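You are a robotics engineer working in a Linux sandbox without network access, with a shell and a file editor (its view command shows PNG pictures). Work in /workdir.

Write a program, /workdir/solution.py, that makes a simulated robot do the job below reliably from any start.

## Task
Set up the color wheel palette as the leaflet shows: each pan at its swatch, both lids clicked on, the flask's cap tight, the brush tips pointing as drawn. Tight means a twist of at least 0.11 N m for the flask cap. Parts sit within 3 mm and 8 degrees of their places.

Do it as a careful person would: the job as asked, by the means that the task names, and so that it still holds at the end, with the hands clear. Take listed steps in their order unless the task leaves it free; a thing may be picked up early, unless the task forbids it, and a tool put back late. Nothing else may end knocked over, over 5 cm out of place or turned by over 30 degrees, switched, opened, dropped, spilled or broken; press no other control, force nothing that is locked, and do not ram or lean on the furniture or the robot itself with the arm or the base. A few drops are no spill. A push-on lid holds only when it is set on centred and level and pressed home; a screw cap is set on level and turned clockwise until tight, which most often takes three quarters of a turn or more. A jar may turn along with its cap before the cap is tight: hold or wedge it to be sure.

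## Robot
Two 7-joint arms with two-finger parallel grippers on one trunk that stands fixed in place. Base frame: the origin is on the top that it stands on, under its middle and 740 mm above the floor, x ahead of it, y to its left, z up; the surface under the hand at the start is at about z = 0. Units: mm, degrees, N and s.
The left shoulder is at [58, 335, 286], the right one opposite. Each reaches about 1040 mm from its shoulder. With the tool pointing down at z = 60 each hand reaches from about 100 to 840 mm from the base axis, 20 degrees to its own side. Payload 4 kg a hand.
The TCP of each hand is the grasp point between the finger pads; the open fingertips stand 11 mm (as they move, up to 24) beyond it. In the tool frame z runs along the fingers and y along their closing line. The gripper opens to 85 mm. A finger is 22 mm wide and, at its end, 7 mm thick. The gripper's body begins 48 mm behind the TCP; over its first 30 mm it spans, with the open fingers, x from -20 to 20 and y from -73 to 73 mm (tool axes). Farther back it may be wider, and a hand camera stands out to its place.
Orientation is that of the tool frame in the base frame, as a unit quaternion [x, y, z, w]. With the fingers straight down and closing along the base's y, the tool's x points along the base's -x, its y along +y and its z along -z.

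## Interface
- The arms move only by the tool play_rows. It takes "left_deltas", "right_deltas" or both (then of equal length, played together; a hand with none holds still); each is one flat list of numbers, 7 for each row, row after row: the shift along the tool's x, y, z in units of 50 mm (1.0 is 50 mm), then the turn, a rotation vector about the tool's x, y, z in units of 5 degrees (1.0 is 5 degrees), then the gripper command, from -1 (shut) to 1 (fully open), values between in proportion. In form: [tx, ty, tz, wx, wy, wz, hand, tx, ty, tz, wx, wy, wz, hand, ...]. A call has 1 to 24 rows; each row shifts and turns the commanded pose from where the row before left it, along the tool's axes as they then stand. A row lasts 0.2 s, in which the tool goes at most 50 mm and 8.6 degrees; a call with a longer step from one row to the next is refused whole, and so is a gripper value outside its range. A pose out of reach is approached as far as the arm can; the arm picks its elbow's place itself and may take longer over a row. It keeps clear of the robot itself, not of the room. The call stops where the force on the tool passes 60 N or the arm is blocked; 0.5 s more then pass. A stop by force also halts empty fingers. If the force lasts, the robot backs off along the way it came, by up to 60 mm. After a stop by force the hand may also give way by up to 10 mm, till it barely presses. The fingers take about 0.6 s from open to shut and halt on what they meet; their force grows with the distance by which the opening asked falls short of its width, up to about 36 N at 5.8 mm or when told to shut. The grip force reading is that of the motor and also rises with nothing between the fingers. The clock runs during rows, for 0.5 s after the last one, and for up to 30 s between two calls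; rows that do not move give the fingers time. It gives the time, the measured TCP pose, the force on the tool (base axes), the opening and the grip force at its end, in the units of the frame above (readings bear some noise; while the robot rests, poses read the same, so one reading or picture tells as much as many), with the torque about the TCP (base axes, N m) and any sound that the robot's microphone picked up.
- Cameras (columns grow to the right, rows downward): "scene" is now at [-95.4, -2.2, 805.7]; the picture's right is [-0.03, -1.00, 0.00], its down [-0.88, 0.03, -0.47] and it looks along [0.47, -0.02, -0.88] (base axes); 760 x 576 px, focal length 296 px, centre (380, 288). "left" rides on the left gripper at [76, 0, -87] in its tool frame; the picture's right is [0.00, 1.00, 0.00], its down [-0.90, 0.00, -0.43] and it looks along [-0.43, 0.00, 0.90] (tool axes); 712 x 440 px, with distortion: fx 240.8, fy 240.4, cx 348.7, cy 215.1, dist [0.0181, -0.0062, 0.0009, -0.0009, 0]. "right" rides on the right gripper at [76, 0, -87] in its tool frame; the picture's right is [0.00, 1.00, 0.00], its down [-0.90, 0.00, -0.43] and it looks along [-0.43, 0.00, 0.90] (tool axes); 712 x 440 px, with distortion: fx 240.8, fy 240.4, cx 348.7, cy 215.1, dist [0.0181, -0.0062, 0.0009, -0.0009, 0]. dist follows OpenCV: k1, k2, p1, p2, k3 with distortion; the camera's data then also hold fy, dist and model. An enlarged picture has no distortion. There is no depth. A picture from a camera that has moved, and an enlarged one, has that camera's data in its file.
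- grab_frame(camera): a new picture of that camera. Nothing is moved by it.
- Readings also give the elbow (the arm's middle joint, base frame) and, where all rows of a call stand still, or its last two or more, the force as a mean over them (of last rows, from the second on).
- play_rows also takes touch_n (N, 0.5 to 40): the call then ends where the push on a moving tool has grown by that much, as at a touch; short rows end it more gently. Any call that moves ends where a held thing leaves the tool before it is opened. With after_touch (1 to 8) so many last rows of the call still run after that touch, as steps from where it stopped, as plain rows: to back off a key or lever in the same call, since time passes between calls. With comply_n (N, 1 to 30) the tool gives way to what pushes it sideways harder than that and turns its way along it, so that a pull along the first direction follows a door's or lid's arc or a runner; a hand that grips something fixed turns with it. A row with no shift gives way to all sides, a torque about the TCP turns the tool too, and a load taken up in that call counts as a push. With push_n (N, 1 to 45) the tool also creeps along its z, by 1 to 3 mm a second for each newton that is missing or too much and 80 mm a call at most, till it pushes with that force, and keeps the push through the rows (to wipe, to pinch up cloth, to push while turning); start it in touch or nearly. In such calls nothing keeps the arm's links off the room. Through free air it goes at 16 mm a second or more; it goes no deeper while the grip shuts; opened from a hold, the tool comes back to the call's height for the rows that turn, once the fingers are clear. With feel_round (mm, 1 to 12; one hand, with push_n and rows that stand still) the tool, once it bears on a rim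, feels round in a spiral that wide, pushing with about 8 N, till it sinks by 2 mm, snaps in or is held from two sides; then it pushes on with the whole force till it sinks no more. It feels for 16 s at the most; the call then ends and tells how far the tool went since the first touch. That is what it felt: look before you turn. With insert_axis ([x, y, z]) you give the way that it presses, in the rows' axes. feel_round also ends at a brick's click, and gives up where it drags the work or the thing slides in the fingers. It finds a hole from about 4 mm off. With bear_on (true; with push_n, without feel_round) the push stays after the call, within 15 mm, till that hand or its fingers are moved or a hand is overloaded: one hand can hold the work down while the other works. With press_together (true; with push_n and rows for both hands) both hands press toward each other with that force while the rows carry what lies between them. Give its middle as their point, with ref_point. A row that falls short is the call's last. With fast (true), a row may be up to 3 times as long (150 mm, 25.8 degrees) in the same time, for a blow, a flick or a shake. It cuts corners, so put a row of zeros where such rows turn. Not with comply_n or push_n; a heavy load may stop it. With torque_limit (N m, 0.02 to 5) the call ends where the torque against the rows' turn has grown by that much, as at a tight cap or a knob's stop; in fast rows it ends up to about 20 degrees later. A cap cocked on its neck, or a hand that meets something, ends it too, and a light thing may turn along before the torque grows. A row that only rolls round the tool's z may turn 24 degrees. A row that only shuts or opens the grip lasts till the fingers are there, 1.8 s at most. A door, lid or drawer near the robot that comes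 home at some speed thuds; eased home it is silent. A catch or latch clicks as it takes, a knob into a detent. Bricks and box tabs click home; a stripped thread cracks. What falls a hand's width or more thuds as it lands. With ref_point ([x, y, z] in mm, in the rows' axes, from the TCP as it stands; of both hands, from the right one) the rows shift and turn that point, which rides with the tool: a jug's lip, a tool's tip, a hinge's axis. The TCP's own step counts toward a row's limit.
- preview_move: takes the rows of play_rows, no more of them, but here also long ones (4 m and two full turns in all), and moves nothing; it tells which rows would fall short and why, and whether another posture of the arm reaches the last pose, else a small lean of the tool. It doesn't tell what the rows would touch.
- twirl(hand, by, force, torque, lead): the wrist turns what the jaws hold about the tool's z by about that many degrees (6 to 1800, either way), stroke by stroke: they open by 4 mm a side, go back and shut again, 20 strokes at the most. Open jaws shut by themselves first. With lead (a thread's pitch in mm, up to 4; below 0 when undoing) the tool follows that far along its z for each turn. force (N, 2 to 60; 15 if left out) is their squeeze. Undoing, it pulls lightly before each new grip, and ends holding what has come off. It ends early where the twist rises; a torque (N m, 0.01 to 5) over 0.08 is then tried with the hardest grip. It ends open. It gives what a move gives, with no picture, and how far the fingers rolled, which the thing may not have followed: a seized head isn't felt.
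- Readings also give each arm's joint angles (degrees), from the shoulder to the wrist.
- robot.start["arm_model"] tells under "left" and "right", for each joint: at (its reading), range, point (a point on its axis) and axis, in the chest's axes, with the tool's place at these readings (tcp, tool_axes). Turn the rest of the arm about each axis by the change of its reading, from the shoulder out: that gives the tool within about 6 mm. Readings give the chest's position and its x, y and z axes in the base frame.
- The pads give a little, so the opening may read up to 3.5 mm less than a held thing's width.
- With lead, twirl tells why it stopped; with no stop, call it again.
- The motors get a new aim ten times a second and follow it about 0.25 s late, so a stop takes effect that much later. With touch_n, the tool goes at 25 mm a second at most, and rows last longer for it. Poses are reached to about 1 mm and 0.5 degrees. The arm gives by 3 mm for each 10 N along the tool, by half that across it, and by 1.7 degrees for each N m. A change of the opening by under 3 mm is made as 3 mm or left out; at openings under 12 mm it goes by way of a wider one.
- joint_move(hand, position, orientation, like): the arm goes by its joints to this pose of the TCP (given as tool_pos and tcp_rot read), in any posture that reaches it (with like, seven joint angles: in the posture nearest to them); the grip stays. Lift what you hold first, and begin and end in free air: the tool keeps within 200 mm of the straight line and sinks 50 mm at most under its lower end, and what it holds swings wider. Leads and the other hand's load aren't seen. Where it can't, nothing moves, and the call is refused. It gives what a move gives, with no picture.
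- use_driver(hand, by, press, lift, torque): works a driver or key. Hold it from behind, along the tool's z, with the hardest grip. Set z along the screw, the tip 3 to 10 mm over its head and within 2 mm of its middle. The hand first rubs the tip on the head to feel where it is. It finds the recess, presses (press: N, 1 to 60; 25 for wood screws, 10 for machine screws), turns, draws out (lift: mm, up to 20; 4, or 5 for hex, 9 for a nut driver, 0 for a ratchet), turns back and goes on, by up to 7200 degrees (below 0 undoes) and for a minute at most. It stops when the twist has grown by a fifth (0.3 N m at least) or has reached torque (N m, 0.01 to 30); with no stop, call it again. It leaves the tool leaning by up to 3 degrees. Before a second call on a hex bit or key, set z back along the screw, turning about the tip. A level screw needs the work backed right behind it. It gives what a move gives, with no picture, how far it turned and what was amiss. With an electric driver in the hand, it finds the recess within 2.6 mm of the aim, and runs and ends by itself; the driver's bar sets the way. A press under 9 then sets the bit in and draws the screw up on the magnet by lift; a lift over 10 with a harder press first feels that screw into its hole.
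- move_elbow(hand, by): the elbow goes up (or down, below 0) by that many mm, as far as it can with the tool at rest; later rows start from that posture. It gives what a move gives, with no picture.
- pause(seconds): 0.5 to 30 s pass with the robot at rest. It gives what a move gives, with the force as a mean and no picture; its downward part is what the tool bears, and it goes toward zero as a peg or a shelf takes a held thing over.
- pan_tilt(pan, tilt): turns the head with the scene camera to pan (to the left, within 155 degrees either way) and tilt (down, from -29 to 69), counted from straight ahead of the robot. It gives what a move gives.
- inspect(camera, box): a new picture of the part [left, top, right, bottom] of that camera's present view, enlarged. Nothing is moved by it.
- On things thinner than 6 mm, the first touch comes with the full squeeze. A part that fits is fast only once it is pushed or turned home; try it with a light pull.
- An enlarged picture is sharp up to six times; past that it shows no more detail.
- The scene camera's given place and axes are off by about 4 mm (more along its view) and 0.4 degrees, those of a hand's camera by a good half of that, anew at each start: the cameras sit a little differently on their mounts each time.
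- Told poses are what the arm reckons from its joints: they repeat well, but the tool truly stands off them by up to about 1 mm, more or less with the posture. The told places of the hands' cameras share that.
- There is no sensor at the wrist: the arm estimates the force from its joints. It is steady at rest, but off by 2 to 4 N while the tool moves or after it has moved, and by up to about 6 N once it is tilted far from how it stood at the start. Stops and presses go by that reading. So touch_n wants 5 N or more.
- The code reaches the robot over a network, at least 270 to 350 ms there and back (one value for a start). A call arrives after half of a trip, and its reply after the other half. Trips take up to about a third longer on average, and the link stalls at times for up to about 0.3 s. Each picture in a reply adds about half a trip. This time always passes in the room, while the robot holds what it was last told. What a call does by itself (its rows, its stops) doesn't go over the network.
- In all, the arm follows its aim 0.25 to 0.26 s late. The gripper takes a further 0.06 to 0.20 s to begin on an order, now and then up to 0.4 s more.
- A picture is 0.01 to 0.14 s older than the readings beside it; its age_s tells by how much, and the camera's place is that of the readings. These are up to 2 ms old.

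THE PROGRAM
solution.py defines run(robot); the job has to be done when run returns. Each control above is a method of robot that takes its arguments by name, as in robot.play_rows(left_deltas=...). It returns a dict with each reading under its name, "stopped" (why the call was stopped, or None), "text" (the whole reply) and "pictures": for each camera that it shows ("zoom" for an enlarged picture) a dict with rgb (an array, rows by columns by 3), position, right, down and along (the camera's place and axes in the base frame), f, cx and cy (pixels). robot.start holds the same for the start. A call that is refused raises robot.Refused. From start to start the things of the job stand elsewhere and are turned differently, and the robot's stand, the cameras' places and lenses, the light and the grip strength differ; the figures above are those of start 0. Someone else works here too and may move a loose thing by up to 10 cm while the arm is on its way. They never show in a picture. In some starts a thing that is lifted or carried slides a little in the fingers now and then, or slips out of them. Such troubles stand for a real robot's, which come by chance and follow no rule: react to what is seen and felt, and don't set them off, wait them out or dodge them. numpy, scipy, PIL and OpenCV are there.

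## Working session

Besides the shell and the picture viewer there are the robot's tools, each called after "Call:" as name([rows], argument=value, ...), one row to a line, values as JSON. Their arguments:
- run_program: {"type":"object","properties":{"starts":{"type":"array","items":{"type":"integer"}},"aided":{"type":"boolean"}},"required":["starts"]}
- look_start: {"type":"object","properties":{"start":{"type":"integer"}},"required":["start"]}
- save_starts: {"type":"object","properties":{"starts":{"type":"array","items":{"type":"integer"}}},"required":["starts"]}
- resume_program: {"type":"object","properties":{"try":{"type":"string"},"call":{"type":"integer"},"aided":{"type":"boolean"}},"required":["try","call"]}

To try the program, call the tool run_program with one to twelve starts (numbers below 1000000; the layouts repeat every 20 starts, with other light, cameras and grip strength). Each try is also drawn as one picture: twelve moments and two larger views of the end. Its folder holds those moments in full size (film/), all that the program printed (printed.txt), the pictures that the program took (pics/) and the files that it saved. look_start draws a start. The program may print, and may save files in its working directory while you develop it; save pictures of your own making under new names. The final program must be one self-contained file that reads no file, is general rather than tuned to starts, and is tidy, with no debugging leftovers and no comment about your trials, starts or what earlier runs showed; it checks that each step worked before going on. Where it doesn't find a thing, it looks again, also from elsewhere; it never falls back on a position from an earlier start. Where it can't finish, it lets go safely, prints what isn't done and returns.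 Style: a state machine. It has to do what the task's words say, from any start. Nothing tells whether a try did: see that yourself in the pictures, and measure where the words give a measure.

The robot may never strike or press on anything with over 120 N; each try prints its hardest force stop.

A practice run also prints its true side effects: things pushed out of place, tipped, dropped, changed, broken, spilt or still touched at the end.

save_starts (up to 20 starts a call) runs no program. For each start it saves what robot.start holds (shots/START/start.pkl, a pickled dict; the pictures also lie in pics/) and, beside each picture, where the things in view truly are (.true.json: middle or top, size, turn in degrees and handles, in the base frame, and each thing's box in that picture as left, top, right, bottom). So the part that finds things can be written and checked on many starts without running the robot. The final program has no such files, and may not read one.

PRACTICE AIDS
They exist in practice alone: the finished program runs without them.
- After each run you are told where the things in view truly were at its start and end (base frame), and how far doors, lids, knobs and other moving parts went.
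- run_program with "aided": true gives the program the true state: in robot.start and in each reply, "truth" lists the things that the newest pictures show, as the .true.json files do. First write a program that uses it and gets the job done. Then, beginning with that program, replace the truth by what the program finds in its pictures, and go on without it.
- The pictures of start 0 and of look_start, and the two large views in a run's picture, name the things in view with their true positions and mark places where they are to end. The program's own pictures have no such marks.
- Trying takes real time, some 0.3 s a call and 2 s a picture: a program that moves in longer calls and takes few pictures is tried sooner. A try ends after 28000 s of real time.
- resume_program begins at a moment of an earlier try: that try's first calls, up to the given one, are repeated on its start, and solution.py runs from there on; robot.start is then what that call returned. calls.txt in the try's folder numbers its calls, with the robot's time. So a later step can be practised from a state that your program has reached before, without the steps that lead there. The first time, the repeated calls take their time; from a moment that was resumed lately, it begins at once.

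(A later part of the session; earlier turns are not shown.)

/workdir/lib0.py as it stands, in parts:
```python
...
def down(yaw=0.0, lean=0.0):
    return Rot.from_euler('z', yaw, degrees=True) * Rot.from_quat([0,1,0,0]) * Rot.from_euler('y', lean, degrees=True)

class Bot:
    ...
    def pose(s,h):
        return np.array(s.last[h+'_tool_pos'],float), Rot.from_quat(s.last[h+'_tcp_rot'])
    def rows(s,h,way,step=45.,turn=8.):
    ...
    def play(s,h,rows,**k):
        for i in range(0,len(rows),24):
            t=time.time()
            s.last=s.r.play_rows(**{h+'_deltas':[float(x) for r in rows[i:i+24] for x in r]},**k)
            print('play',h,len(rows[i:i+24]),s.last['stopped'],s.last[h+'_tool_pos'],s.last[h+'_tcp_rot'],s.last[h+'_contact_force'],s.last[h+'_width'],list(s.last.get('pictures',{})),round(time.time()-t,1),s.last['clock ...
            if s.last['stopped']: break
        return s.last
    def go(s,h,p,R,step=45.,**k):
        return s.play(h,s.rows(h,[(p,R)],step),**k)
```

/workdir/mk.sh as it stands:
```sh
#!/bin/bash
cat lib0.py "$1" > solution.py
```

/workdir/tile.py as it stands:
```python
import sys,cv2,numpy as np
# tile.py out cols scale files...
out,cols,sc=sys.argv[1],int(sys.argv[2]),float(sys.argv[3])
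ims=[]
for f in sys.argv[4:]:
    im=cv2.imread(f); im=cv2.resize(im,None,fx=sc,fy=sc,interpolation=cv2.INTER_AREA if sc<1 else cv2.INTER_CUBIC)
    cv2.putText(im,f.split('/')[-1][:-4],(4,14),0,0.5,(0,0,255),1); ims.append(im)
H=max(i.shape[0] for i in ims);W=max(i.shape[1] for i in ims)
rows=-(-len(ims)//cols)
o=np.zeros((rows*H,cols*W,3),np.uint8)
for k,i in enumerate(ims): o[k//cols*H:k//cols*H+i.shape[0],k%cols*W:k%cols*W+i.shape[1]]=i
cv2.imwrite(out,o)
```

View /workdir/v/a.png

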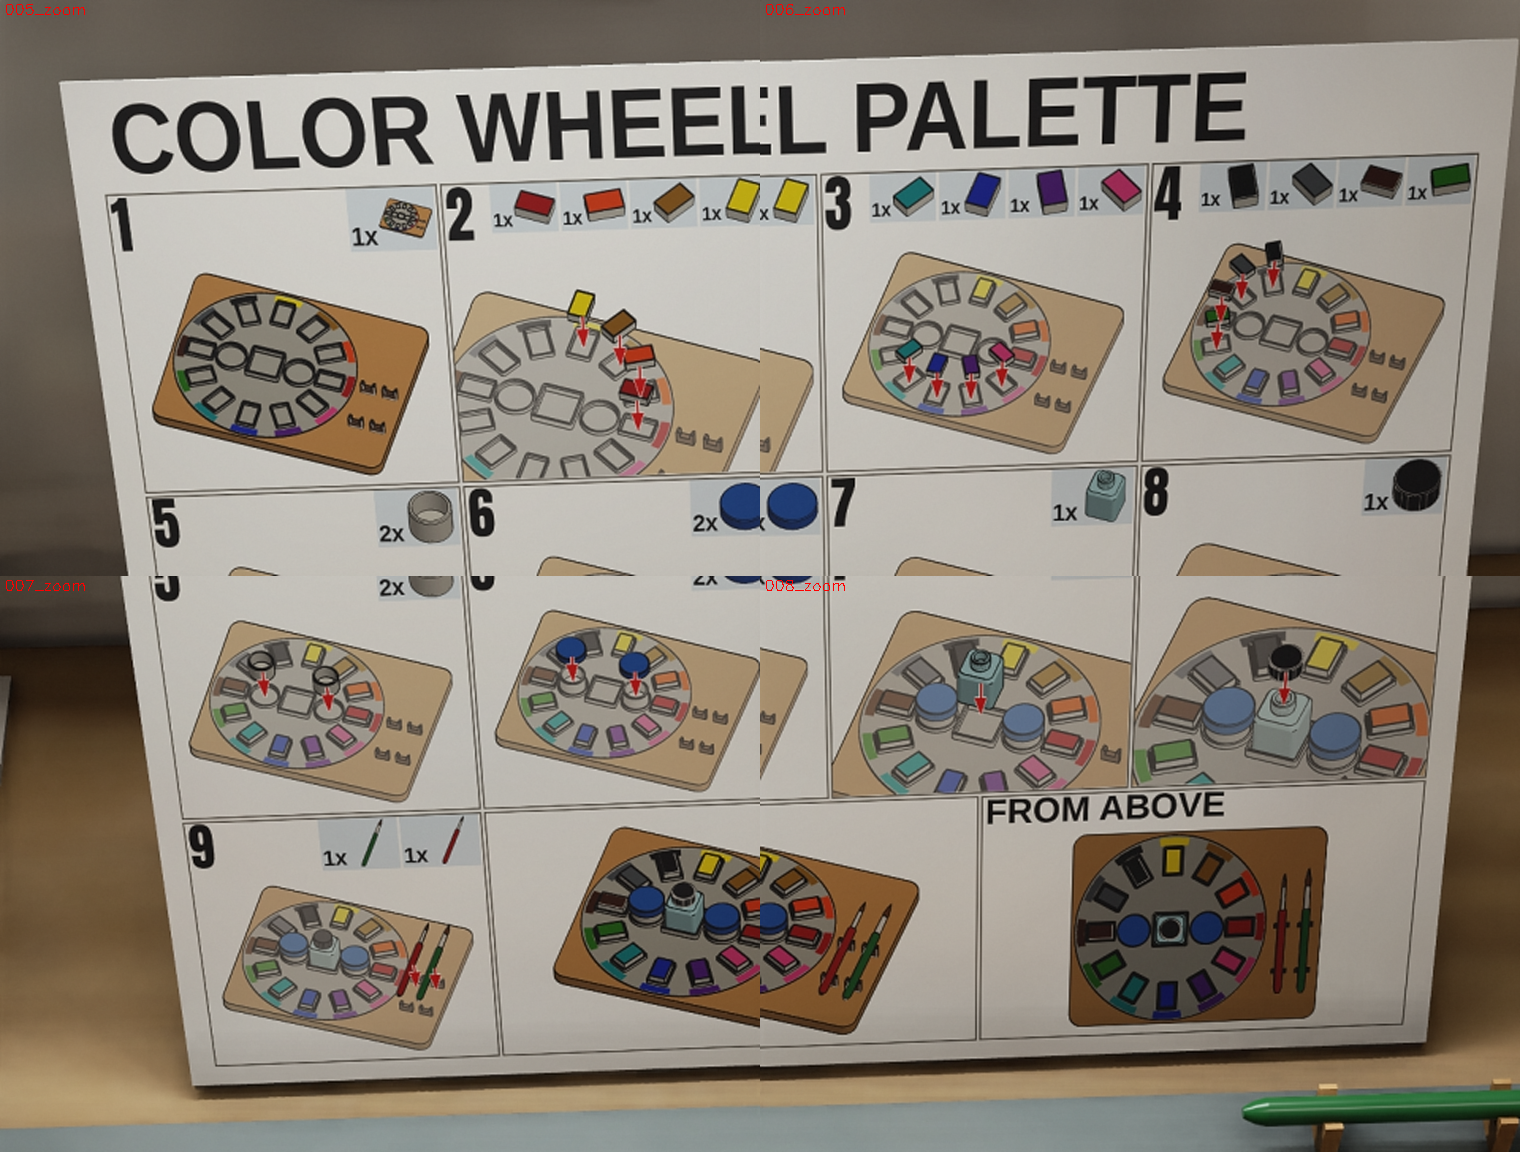

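View /workdir/v/b.png

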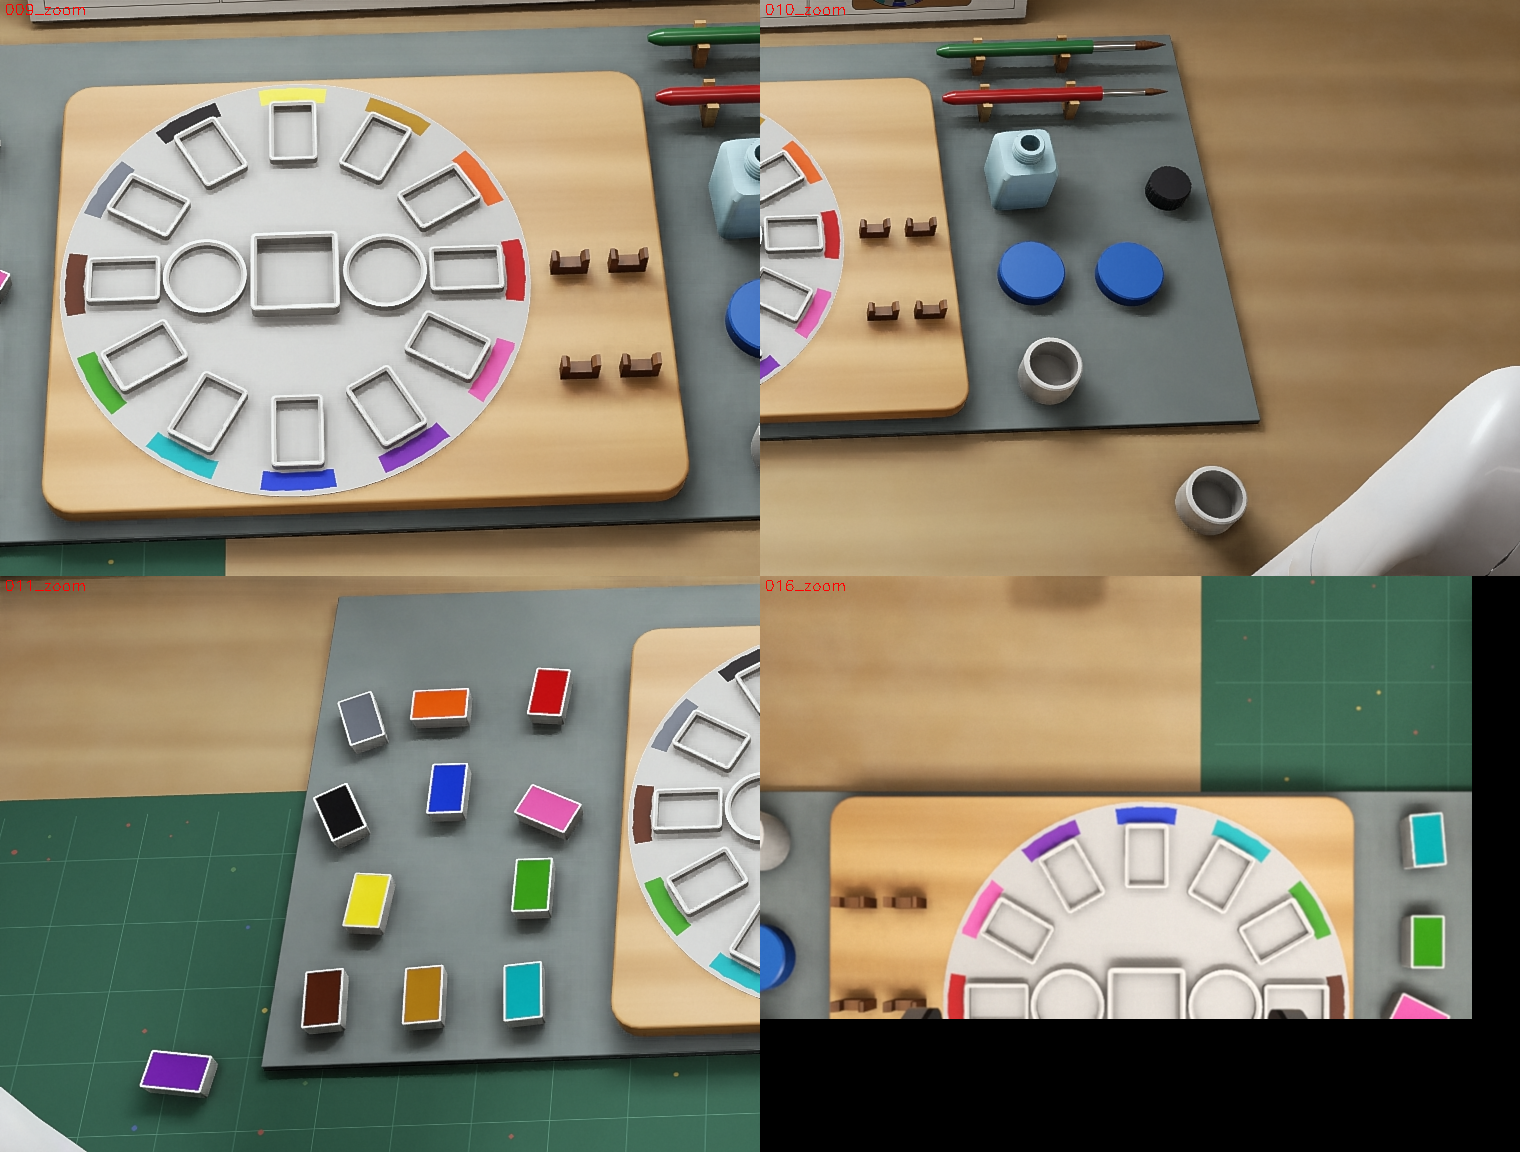

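Call:
look_start(start=5)

```text
clock: 0.0
left_tool_pos: [446.3, 110.4, 248.5]
left_tcp_rot: [-0.001, 1.0, 0.0, 0.0]
left_contact_force: [0.0, 0.0, 0.0]
left_moment: [0.0, 0.0, 0.0]
left_width: 85.3
left_grasp_force: 0.1
left_joint angles: [7.2, 25.0, -32.8, 90.0, 14.2, 69.2, 137.3]
left_elbow: [234.0, 313.8, 668.9]
right_tool_pos: [548.3, -427.1, 276.4]
right_tcp_rot: [-0.001, 1.0, 0.0, 0.001]
right_contact_force: [0.0, 0.0, 0.0]
right_moment: [0.0, 0.0, 0.0]
right_width: 85.3
right_grasp_force: 0.1
right_joint angles: [18.5, 33.0, 52.3, 77.8, -25.9, 81.3, -147.0]
right_elbow: [283.9, -263.0, 635.8]
chest position: [-0.0, -0.2, 285.8]
chest axes: [[1.0, 0.0004, 0.0], [-0.0004, 1.0, 0.0], [0.0, 0.0, 1.0]]
head pan, tilt: [-5.3, 64.5]
pictures: runs/003_start5/pics/000_scene.png, runs/003_start5/pics/000_right.png, runs/003_start5/pics/000_left.png
```

```bash
cd /workdir; cat >> lib0.py <<'EOF'
    def settle(s,h,p,R,n=2):
        for i in range(n):
            s.play(h,s.rows(h,[(p,R)])+[[0,0,0,0,0,0,s.grip[h]]])
    def aim(s,h,target,dist,yaw,lean):
        "camera axis-ish (20 deg toward the upper picture) on target"
        R=down(yaw,lean)
        d=Rot.from_euler('y',12,degrees=True).apply([-0.43,0,0.9])
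        cam=np.array(target)-dist*R.apply(d)
        return cam-R.apply([76,0,-87]),R
    def zoom(s,h,target,half,cam0):
        p,R=s.pose(h)
        c=p+R.apply([76,0,-87]); v=np.array(target)-c
        x=v@R.apply([0,1,0]); y=v@R.apply([-0.9022,0,-0.4313]); z=v@R.apply([-0.4313,0,0.9022])
        u=cam0['cx']+cam0['f']*x/z; w=cam0['cy']+cam0['f']*y/z; r=half*cam0['f']/z
        box=[max(0,u-r*1.618),max(0,w-r),min(712,u+r*1.618),min(440,w+r)]
        z=s.r.inspect(camera=h,box=[int(x) for x in box])
        print('zoom',box,z['text'])
        return z['pictures']['zoom']
EOF
cat > e2.py <<'EOF'
def run(robot):
    b=Bot(robot); c0=robot.start['pictures']['right']
    b.go('left',[380,400,285],down())
    out=[]
    def shot(t,dist,yaw,lean,half):
        p,R=b.aim('right',t,dist,yaw,lean)
        print('aim',p)
        b.go('right',p,R); b.play('right',[[0,0,0,0,0,0,1]]*2)
        z=b.zoom('right',t,half,c0); z['tcp']=b.pose('right')[0]; z['q']=b.last['right_tcp_rot']; z['j']=b.last['right_joint angles']; out.append(z)
    for yaw in (0,60,120,180,-120+360):
        if yaw>200: continue
        shot([346,10,20],290,yaw,10,130)
    shot([346,10,20],290,90,10,130)
    shot([346,10,20],290,0,10,130)
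    shot([346,10,20],290,-60,10,130)
    shot([346,10,20],200,0,10,60)
    shot([346,10,20],200,0,-35,50)
    shot([346,10,20],200,90,-35,50)
    shot([320,-140,20],200,90,-35,50)
    shot([320,-140,20],200,0,-35,50)
    shot([320,-140,20],200,0,10,50)
    shot([460,-250,20],230,0,10,60)
    shot([460,-250,20],230,90,-30,60)
    shot([350,-250,20],200,90,-40,60)
    shot([350,-250,20],200,0,-40,60)
    shot([240,-220,20],200,-60,-30,40)
    pickle.dump(out,open('geo.pkl','wb'))
EOF
./mk.sh e2.py
```

```text
(no output)
```

Call:
run_program(starts=[0])

```text
start 0: the program ran to its end; ended at 73 s after 55 calls; force stops 0; side effects: none; picture: runs/004_start0/film.png
truly, at the start (base frame, mm): lemon whole pan middle [296.0, 283.0, 12.0], turned 175.0 degrees; ochre whole pan middle [240.0, 247.0, 12.0], turned 3.0 degrees; orange whole pan middle [420.0, 257.0, 12.0], turned 91.0 degrees; scarlet whole pan middle [426.0, 195.0, 12.0], turned -6.0 degrees; rose whole pan middle [349.0, 190.0, 12.0], turned -116.0 degrees; violet whole pan middle [204.0, 371.0, 6.0], turned -98.0 degrees; ultramarine whole pan middle [364.0, 247.0, 12.0], turned 0.0 degrees; turquoise whole pan middle [240.0, 195.0, 12.0], turned 5.0 degrees; sap green whole pan middle [302.0, 195.0, 12.0], turned 0.0 degrees; umber whole pan middle [240.0, 299.0, 12.0], turned 4.0 degrees; gray whole pan middle [412.0, 301.0, 12.0], turned -159.0 degrees; black whole pan middle [351.0, 305.0, 12.0], turned -153.0 degrees; dipper cup middle [240.0, -220.0, 18.0], turned -90.0 degrees; dipper cup middle [155.0, -306.0, 12.0], turned 20.0 degrees; square water flask middle [383.0, -220.0, 33.0], turned -87.0 degrees; red travel brush middle [445.0, -253.0, 23.0], turned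 -160.0 degrees
truly, at the end (base frame, mm): lemon whole pan middle [296.0, 283.0, 12.0], turned 175.0 degrees; ochre whole pan middle [240.0, 247.0, 12.0], turned 3.0 degrees; orange whole pan middle [420.0, 257.0, 12.0], turned 91.0 degrees; scarlet whole pan middle [426.0, 195.0, 12.0], turned -6.0 degrees; rose whole pan middle [349.0, 190.0, 12.0], turned -116.0 degrees; violet whole pan middle [204.0, 371.0, 6.0], turned -98.0 degrees; ultramarine whole pan middle [364.0, 247.0, 12.0], turned 0.0 degrees; turquoise whole pan middle [240.0, 195.0, 12.0], turned 5.0 degrees; sap green whole pan middle [302.0, 195.0, 12.0], turned 0.0 degrees; umber whole pan middle [240.0, 299.0, 12.0], turned 4.0 degrees; gray whole pan middle [412.0, 301.0, 12.0], turned -159.0 degrees; black whole pan middle [351.0, 305.0, 12.0], turned -153.0 degrees; dipper cup middle [240.0, -220.0, 18.0], turned -90.0 degrees; dipper cup middle [155.0, -306.0, 12.0], turned 20.0 degrees; square water flask middle [383.0, -220.0, 33.0], turned -87.0 degrees; red travel brush middle [445.0, -253.0, 23.0], turned -160.0 degrees
0.4] 85.2 [] 1.2 52.9
play right 2 None [367.9, -139.3, 120.8] [-0.001, 0.996, 0.0, -0.088] [-0.3, -1.5, 0.5] 85.2 [] 0.5 54.1
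zoom [np.float64(248.3718112069401), np.float64(101.89999677106317), np.float64(447.4964696637382), np.float64(224.9683888951658)] 3.59 times; it has an f, cx and cy of its own
aim [ 505.58307939 -250.          150.10011397]
play right 4 None [505.5, -250.7, 150.4] [0.0, 0.996, 0.001, -0.086] [-2.2, -0.5, -1.5] 85.2 [] 0.7 56.4
play right 2 None [505.3, -250.3, 150.6] [0.0, 0.996, 0.001, -0.085] [-2.2, -0.5, -1.4] 85.2 [] 0.4 57.6
zoom [np.float64(244.65599652624263), np.float64(99.21498407574519), np.float64(452.81248844020973), np.float64(227.86547351577428)] 3.43 times; it has an f, cx and cy of its own
aim [ 460.         -298.70807661  148.962708  ]
play right 13 None [459.7, -298.7, 148.9] [-0.683, 0.683, 0.182, 0.182] [-1.3, -1.6, -0.9] 85.2 [] 1.2 61.5
play right 2 None [459.9, -298.5, 148.8] [-0.683, 0.684, 0.183, 0.182] [-1.7, -1.8, -0.9] 85.2 [] 0.4 62.8
zoom [np.float64(244.1662027099614), np.float64(99.63751192107874), np.float64(452.64470292504467), np.float64(228.48701761643304)] 3.43 times; it has an f, cx and cy of its own
aim [ 350.         -296.29647457  120.7620041 ]
play right 3 None [349.4, -296.3, 120.7] [0.665, -0.664, -0.24, -0.245] [-3.0, -1.7, -1.5] 85.2 [] 0.6 64.7
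play right 2 None [349.9, -296.3, 120.5] [0.664, -0.664, -0.243, -0.243] [-2.5, -1.7, -1.0] 85.2 [] 0.4 66.0
zoom [np.float64(228.54664495408423), np.float64(89.5140141836275), np.float64(468.6060750396471), np.float64(237.88201794479122)] 2.98 times; it has an f, cx and cy of its own
aim [ 303.70352543 -250.          120.7620041 ]
play right 12 None [336.8, -282.9, 121.3] [-0.495, 0.799, 0.181, 0.29] [-1.2, -1.6, -1.5] 85.2 [] 0.6 68.1
play right 2 None [337.0, -282.9, 121.3] [-0.495, 0.799, 0.181, 0.291] [-1.2, -1.8, -1.6] 85.2 [] 0.4 69.4
zoom [np.float64(226.2171410514569), np.float64(76.4066909644349), np.float64(478.6692313948189), np.float64(232.4339408676252)] 2.84 times; it has an f, cx and cy of its own
aim [ 225.95200565 -195.66816004  127.27050129]
play right 16 None [336.6, -283.2, 121.5] [-0.491, 0.801, 0.179, 0.291] [-0.5, -0.9, -2.0] 85.2 [] 0.4 71.1
play right 2 None [336.5, -283.0, 121.5] [-0.491, 0.801, 0.179, 0.291] [-0.6, -1.0, -2.0] 85.2 [] 0.3 72.4
zoom [np.float64(421.4606559071811), np.float64(74.27780213807135), np.float64(610.752665668474), np.float64(191.26915551340687)] 3.79 times; it has an f, cx and cy of its own
```

```bash
cd /workdir; ls runs/004_start0 runs/004_start0/pics | tr '\n' ' '; grep -v zoom runs/004_start0/printed.txt | cut -c1-130 | awk 'NR%3!=0'; python3 -c "
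import pickle
for z in pickle.load(open('runs/004_start0/geo.pkl','rb')): print(z['j'])"; P=runs/004_start0/pics; python3 tile.py v/a.png 2 1 $(ls $P/*zoom.png | sed -n '1p;4p;8,11p'); python3 tile.py v/b.png 2 1 $(ls $P/*zoom.png | sed -n '12,17p')
```

```text
runs/004_start0: calls.txt film film.png geo.pkl pics printed.txt solution.py  runs/004_start0/pics: 000_left.json 000_left.png 000_right.json 000_right.png 000_scene.json 000_scene.png 005_zoom.json 005_zoom.png 008_zoom.json 008_zoom.png 012_zoom.json 012_zoom.png 015_zoom.json 015_zoom.png 019_zoom.json 019_zoom.png 023_zoom.json 023_zoom.png 027_zoom.json 027_zoom.png 030_zoom.json 030_zoom.png 034_zoom.json 034_zoom.png 038_zoom.json 038_zoom.png 041_zoom.json 041_zoom.png 045_zoom.json 045_zoom.png 049_zoom.json 049_zoom.png 052_zoom.json 052_zoom.png 056_zoom.json 056_zoom.png 060_zoom.json 060_zoom.png 064_zoom.json 064_zoom.png 067_zoom.json 067_zoom.png play left 5 None [379.9, 399.9, 285.1] [-0.001, 1.0, -0.001, 0.002] [0.3, 1.3, -0.2] 85.2 [] 0.7 1.9
aim [387.89049199  10.         209.83289223]
play right 2 None [388.0, 10.0, 210.3] [0.001, 0.996, -0.001, -0.087] [-1.2, -0.8, -0.2] 85.2 [] 0.7 6.2
aim [366.94524599  46.27823024 209.83289223]
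play right 2 None [366.3, 46.0, 209.6] [-0.499, 0.863, -0.043, -0.074] [-1.2, -1.2, 1.4] 85.2 [] 0.5 10.3
aim [325.05475401  46.27823024 209.83289223]
play right 2 None [331.0, 45.4, 209.5] [0.809, -0.582, 0.07, 0.049] [-1.8, -1.7, -1.1] 85.2 [] 0.6 14.3
aim [304.10950801  10.         209.83289223]
play right 2 None [330.5, 45.2, 208.9] [0.811, -0.578, 0.07, 0.05] [-1.5, -2.0, -1.9] 85.2 [] 0.5 17.0
aim [346.          51.89049199 209.83289223]
play right 2 None [345.9, 51.2, 210.0] [-0.704, 0.705, -0.063, -0.061] [-1.3, -0.7, 0.7] 85.2 [] 0.5 20.2
aim [387.89049199  10.         209.83289223]
play right 2 None [387.4, 10.5, 209.6] [-0.002, 0.996, 0.001, -0.087] [-1.1, -2.0, 0.3] 85.2 [] 0.6 25.2
aim [366.94524599 -26.27823024 209.83289223]
play right 2 None [367.0, -26.4, 210.3] [0.499, 0.862, 0.042, -0.075] [-2.7, -0.7, -1.9] 85.2 [] 0.4 29.4
aim [393.42937309  10.         120.23372484]
play right 2 None [393.2, 10.3, 119.6] [0.002, 0.996, 0.003, -0.087] [-1.3, -0.6, -0.6] 85.2 [] 0.4 33.5
aim [308.6616848   10.         124.41357788]
play right 2 None [308.6, 9.7, 124.6] [-0.001, 0.954, -0.001, 0.3] [0.0, -2.1, -2.3] 85.2 [] 0.5 37.2
aim [346.         -27.3383152  124.41357788]
play right 2 None [346.4, -27.5, 124.3] [-0.674, 0.675, 0.21, 0.214] [-0.4, -0.8, 0.2] 85.2 [] 0.4 42.2
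aim [ 320.         -177.3383152   124.41357788]
play right 2 None [320.1, -177.2, 123.8] [0.675, -0.673, -0.215, -0.213] [-1.0, -2.3, -1.8] 85.2 [] 0.4 45.7
aim [ 282.6616848  -140.          124.41357788]
play right 2 None [316.5, -171.7, 124.4] [-0.588, 0.751, 0.188, 0.234] [-2.7, -1.4, -2.4] 85.2 [] 0.5 49.1
aim [ 367.42937309 -140.          120.23372484]
play right 2 None [367.9, -139.3, 120.8] [-0.001, 0.996, 0.0, -0.088] [-0.3, -1.5, 0.5] 85.2 [] 0.5 54.1
aim [ 505.58307939 -250.          150.10011397]
play right 2 None [505.3, -250.3, 150.6] [0.0, 0.996, 0.001, -0.085] [-2.2, -0.5, -1.4] 85.2 [] 0.4 57.6
aim [ 460.         -298.70807661  148.962708  ]
play right 2 None [459.9, -298.5, 148.8] [-0.683, 0.684, 0.183, 0.182] [-1.7, -1.8, -0.9] 85.2 [] 0.4 62.8
aim [ 350.         -296.29647457  120.7620041 ]
play right 2 None [349.9, -296.3, 120.5] [0.664, -0.664, -0.243, -0.243] [-2.5, -1.7, -1.0] 85.2 [] 0.4 66.0
aim [ 303.70352543 -250.          120.7620041 ]
play right 2 None [337.0, -282.9, 121.3] [-0.495, 0.799, 0.181, 0.291] [-1.2, -1.8, -1.6] 85.2 [] 0.4 69.4
aim [ 225.95200565 -195.66816004  127.27050129]
play right 2 None [336.5, -283.0, 121.5] [-0.491, 0.801, 0.179, 0.291] [-0.6, -1.0, -2.0] 85.2 [] 0.3 72.4
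[19.8, 37.6, -38.4, 80.8, 15.0, 74.9, 122.0]
[26.6, 44.6, -49.8, 74.5, 30.9, 85.2, 164.5]
[24.1, 73.2, -106.6, 83.8, 73.5, 117.4, 175.4]
[24.2, 73.2, -106.6, 84.0, 73.6, 117.4, 175.7]
[22.4, 65.9, -93.9, 78.1, 64.8, 108.2, 166.4]
[6.4, 56.5, -80.3, 80.3, 45.4, 88.7, 97.6]
[-5.9, 42.0, -73.9, 98.4, 34.9, 65.8, 44.7]
[6.2, 63.0, -75.3, 86.8, 51.5, 78.8, 95.3]
[42.9, 39.6, -50.3, 122.4, 78.7, 66.6, 35.2]
[-11.8, 35.8, -49.0, 128.9, 152.4, -9.1, 89.5]
[-46.0, 35.2, -55.3, 137.3, 159.5, -20.0, 106.1]
[-49.3, 35.3, -62.9, 145.1, 156.4, -5.2, 94.3]
[43.1, 28.7, 21.4, 110.2, 162.5, -53.6, -11.4]
[24.1, 36.4, 24.6, 89.1, 164.0, -68.0, 4.8]
[-23.4, 30.2, -8.9, 108.1, 149.8, -54.6, 125.8]
[-40.5, 31.8, -14.2, 126.6, 142.3, -49.4, 148.9]
[-53.7, 27.3, -24.2, 144.7, 113.8, -32.0, 158.6]
[-63.8, 30.5, -38.0, 144.7, 118.3, -24.9, 152.2]
```

View /workdir/runs/003_start5/pics/000_scene.png

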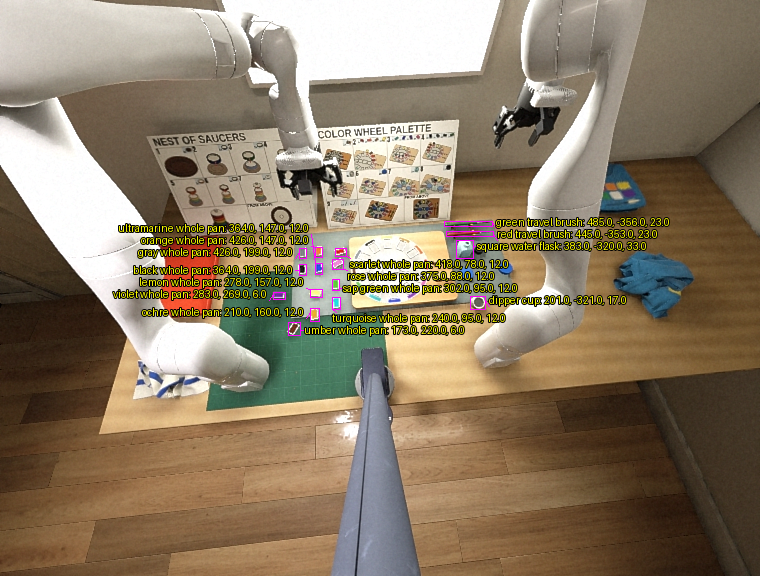

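View /workdir/v/a.png

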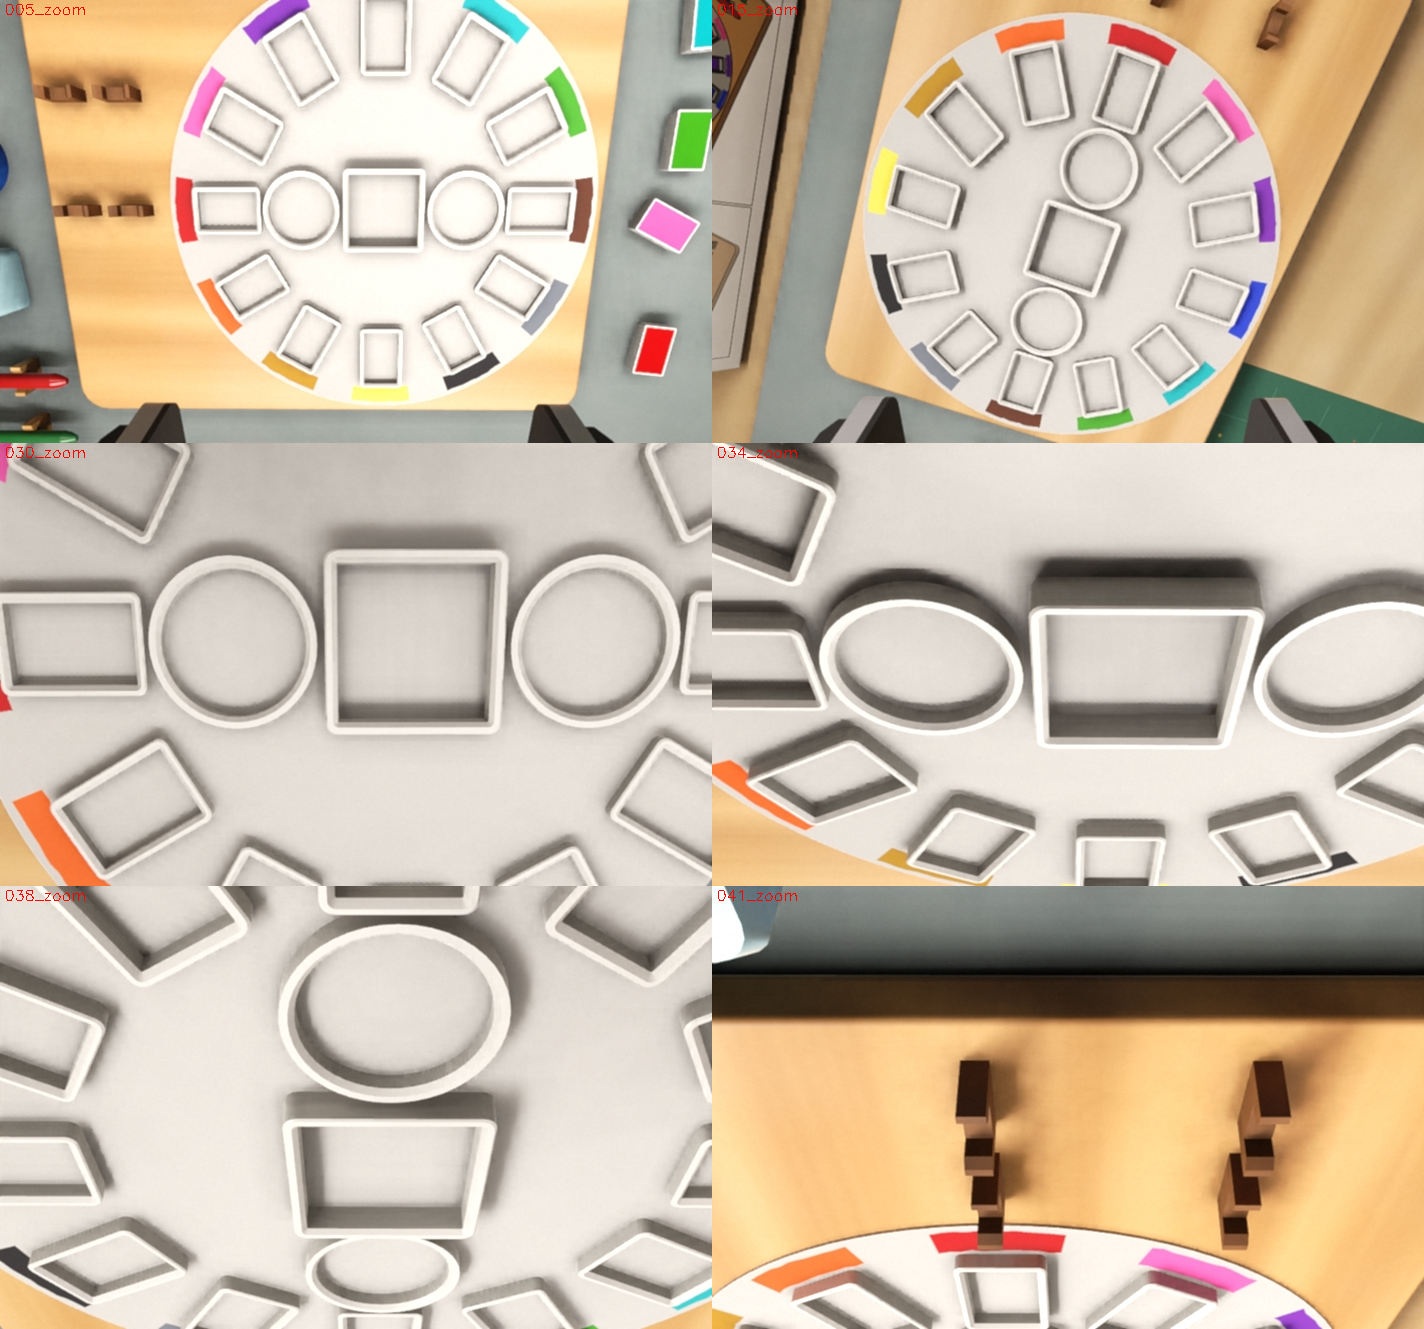

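View /workdir/v/b.png

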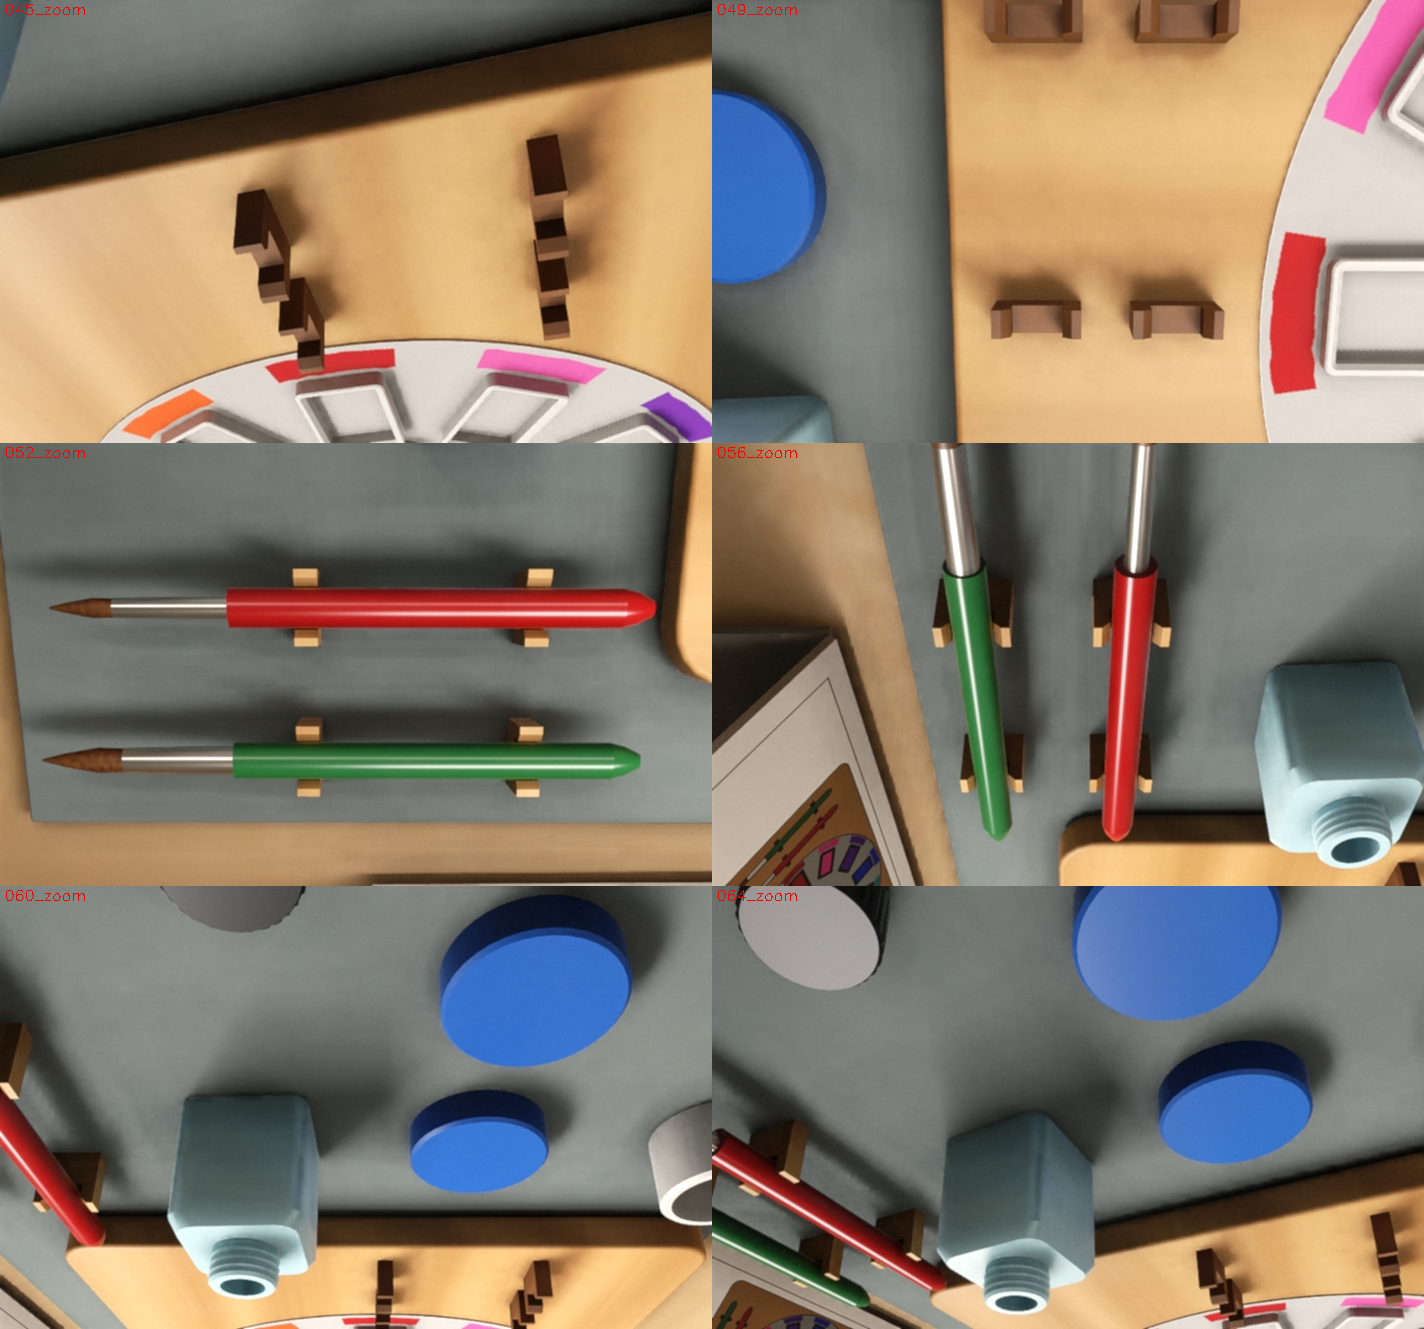

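```bash
cd /workdir; cat > dv.py <<'EOF'
import numpy as np, cv2, pickle, json, glob
from scipy.spatial.transform import Rotation as Rot
from scipy.optimize import least_squares
from scipy import ndimage
np.set_printoptions(precision=2,suppress=True,linewidth=170)
def loadpic(png):
    d=json.load(open(png[:-4]+'.json')); d={k:(np.array(v) if isinstance(v,list) else v) for k,v in d.items()}
    d['rgb']=cv2.imread(png)[:,:,::-1].copy(); return d
class V:
    def __init__(s,d,off=None):
        s.rgb=d['rgb']; s.p0=np.array(d['position'],float)
        s.R0=Rot.from_matrix(np.array([d['right'],d['down'],d['along']],float).T).as_matrix()
        s.f=d['f']; s.c=np.array([d['cx'],d['cy']]); s.set(np.zeros(6) if off is None else off)
        s.f0=s.f
    def set(s,o):
        s.p=s.p0+s.R0@o[:3]; s.R=s.R0@Rot.from_rotvec(np.radians(o[3:6])).as_matrix()
    def proj(s,P):
        q=(np.asarray(P,float)-s.p)@s.R
        return q[...,:2]/q[...,2:]*s.f+s.c-0.5
    def ray(s,uv):
        q=(np.asarray(uv,float)+0.5-s.c)/s.f
        return np.concatenate([q,np.ones_like(q[...,:1])],-1)@s.R.T
    def hit(s,uv,z):
        r=s.ray(uv); return s.p+r*((z-s.p[2])/r[...,2:])
    def ortho(s,x0,x1,y0,y1,z,res):
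        X,Y=np.meshgrid(np.arange(x1,x0,-res),np.arange(y1,y0,-res),indexing='ij')
        uv=s.proj(np.stack([X,Y,np.full_like(X,z)],-1)).astype(np.float32)
        return cv2.remap(s.rgb,uv[...,0],uv[...,1],cv2.INTER_CUBIC)
def tri(obs):
    A=np.zeros((3,3));b=np.zeros(3)
    for v,uv in obs:
        r=v.ray(uv); r/=np.linalg.norm(r); M=np.eye(3)-np.outer(r,r); A+=M;b+=M@v.p
    return np.linalg.solve(A,b)
def save(n,rgb): cv2.imwrite(n,np.ascontiguousarray(rgb[:,:,::-1]))
EOF
cat > g1.py <<'EOF'
from dv import *
G=pickle.load(open('runs/004_start0/geo.pkl','rb')); vs=[V(g) for g in G]
# swatch centroids
def cen(v,col):
    im=v.rgb.astype(float); lab=cv2.cvtColor(v.rgb,cv2.COLOR_RGB2HSV)
    return lab
# square well outer top corners
print(tri([(vs[7],(326,549-443)),(vs[8],(1030-712,607-443))]))
print(tri([(vs[7],(507,550-443)),(vs[8],(1263-712,609-443))]))
print(tri([(vs[7],(329,734-443)),(vs[8],(1038-712,746-443))]))
print(tri([(vs[7],(500,734-443)),(vs[8],(1230-712,748-443))]))
for z in (18,20,22):
  print(z,vs[0].hit((186,210),z),vs[3].hit((1143-712,41),z))
ims=[vs[i].ortho(210,490,-170,150,20,0.4) for i in (0,3)]
save('v/a.png',np.hstack(ims))
EOF
python3 g1.py
```

```text
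[317.93   3.14  30.86]
[318.31  47.69  30.91]
[363.65   3.29  30.08]
[363.77  48.65  30.44]
18 [341.05 -89.21  18.  ] [339.02 -92.43  18.  ]
20 [340.97 -88.53  20.  ] [339.1  -91.86  20.  ]
22 [340.89 -87.84  22.  ] [339.18 -91.3   22.  ]
```

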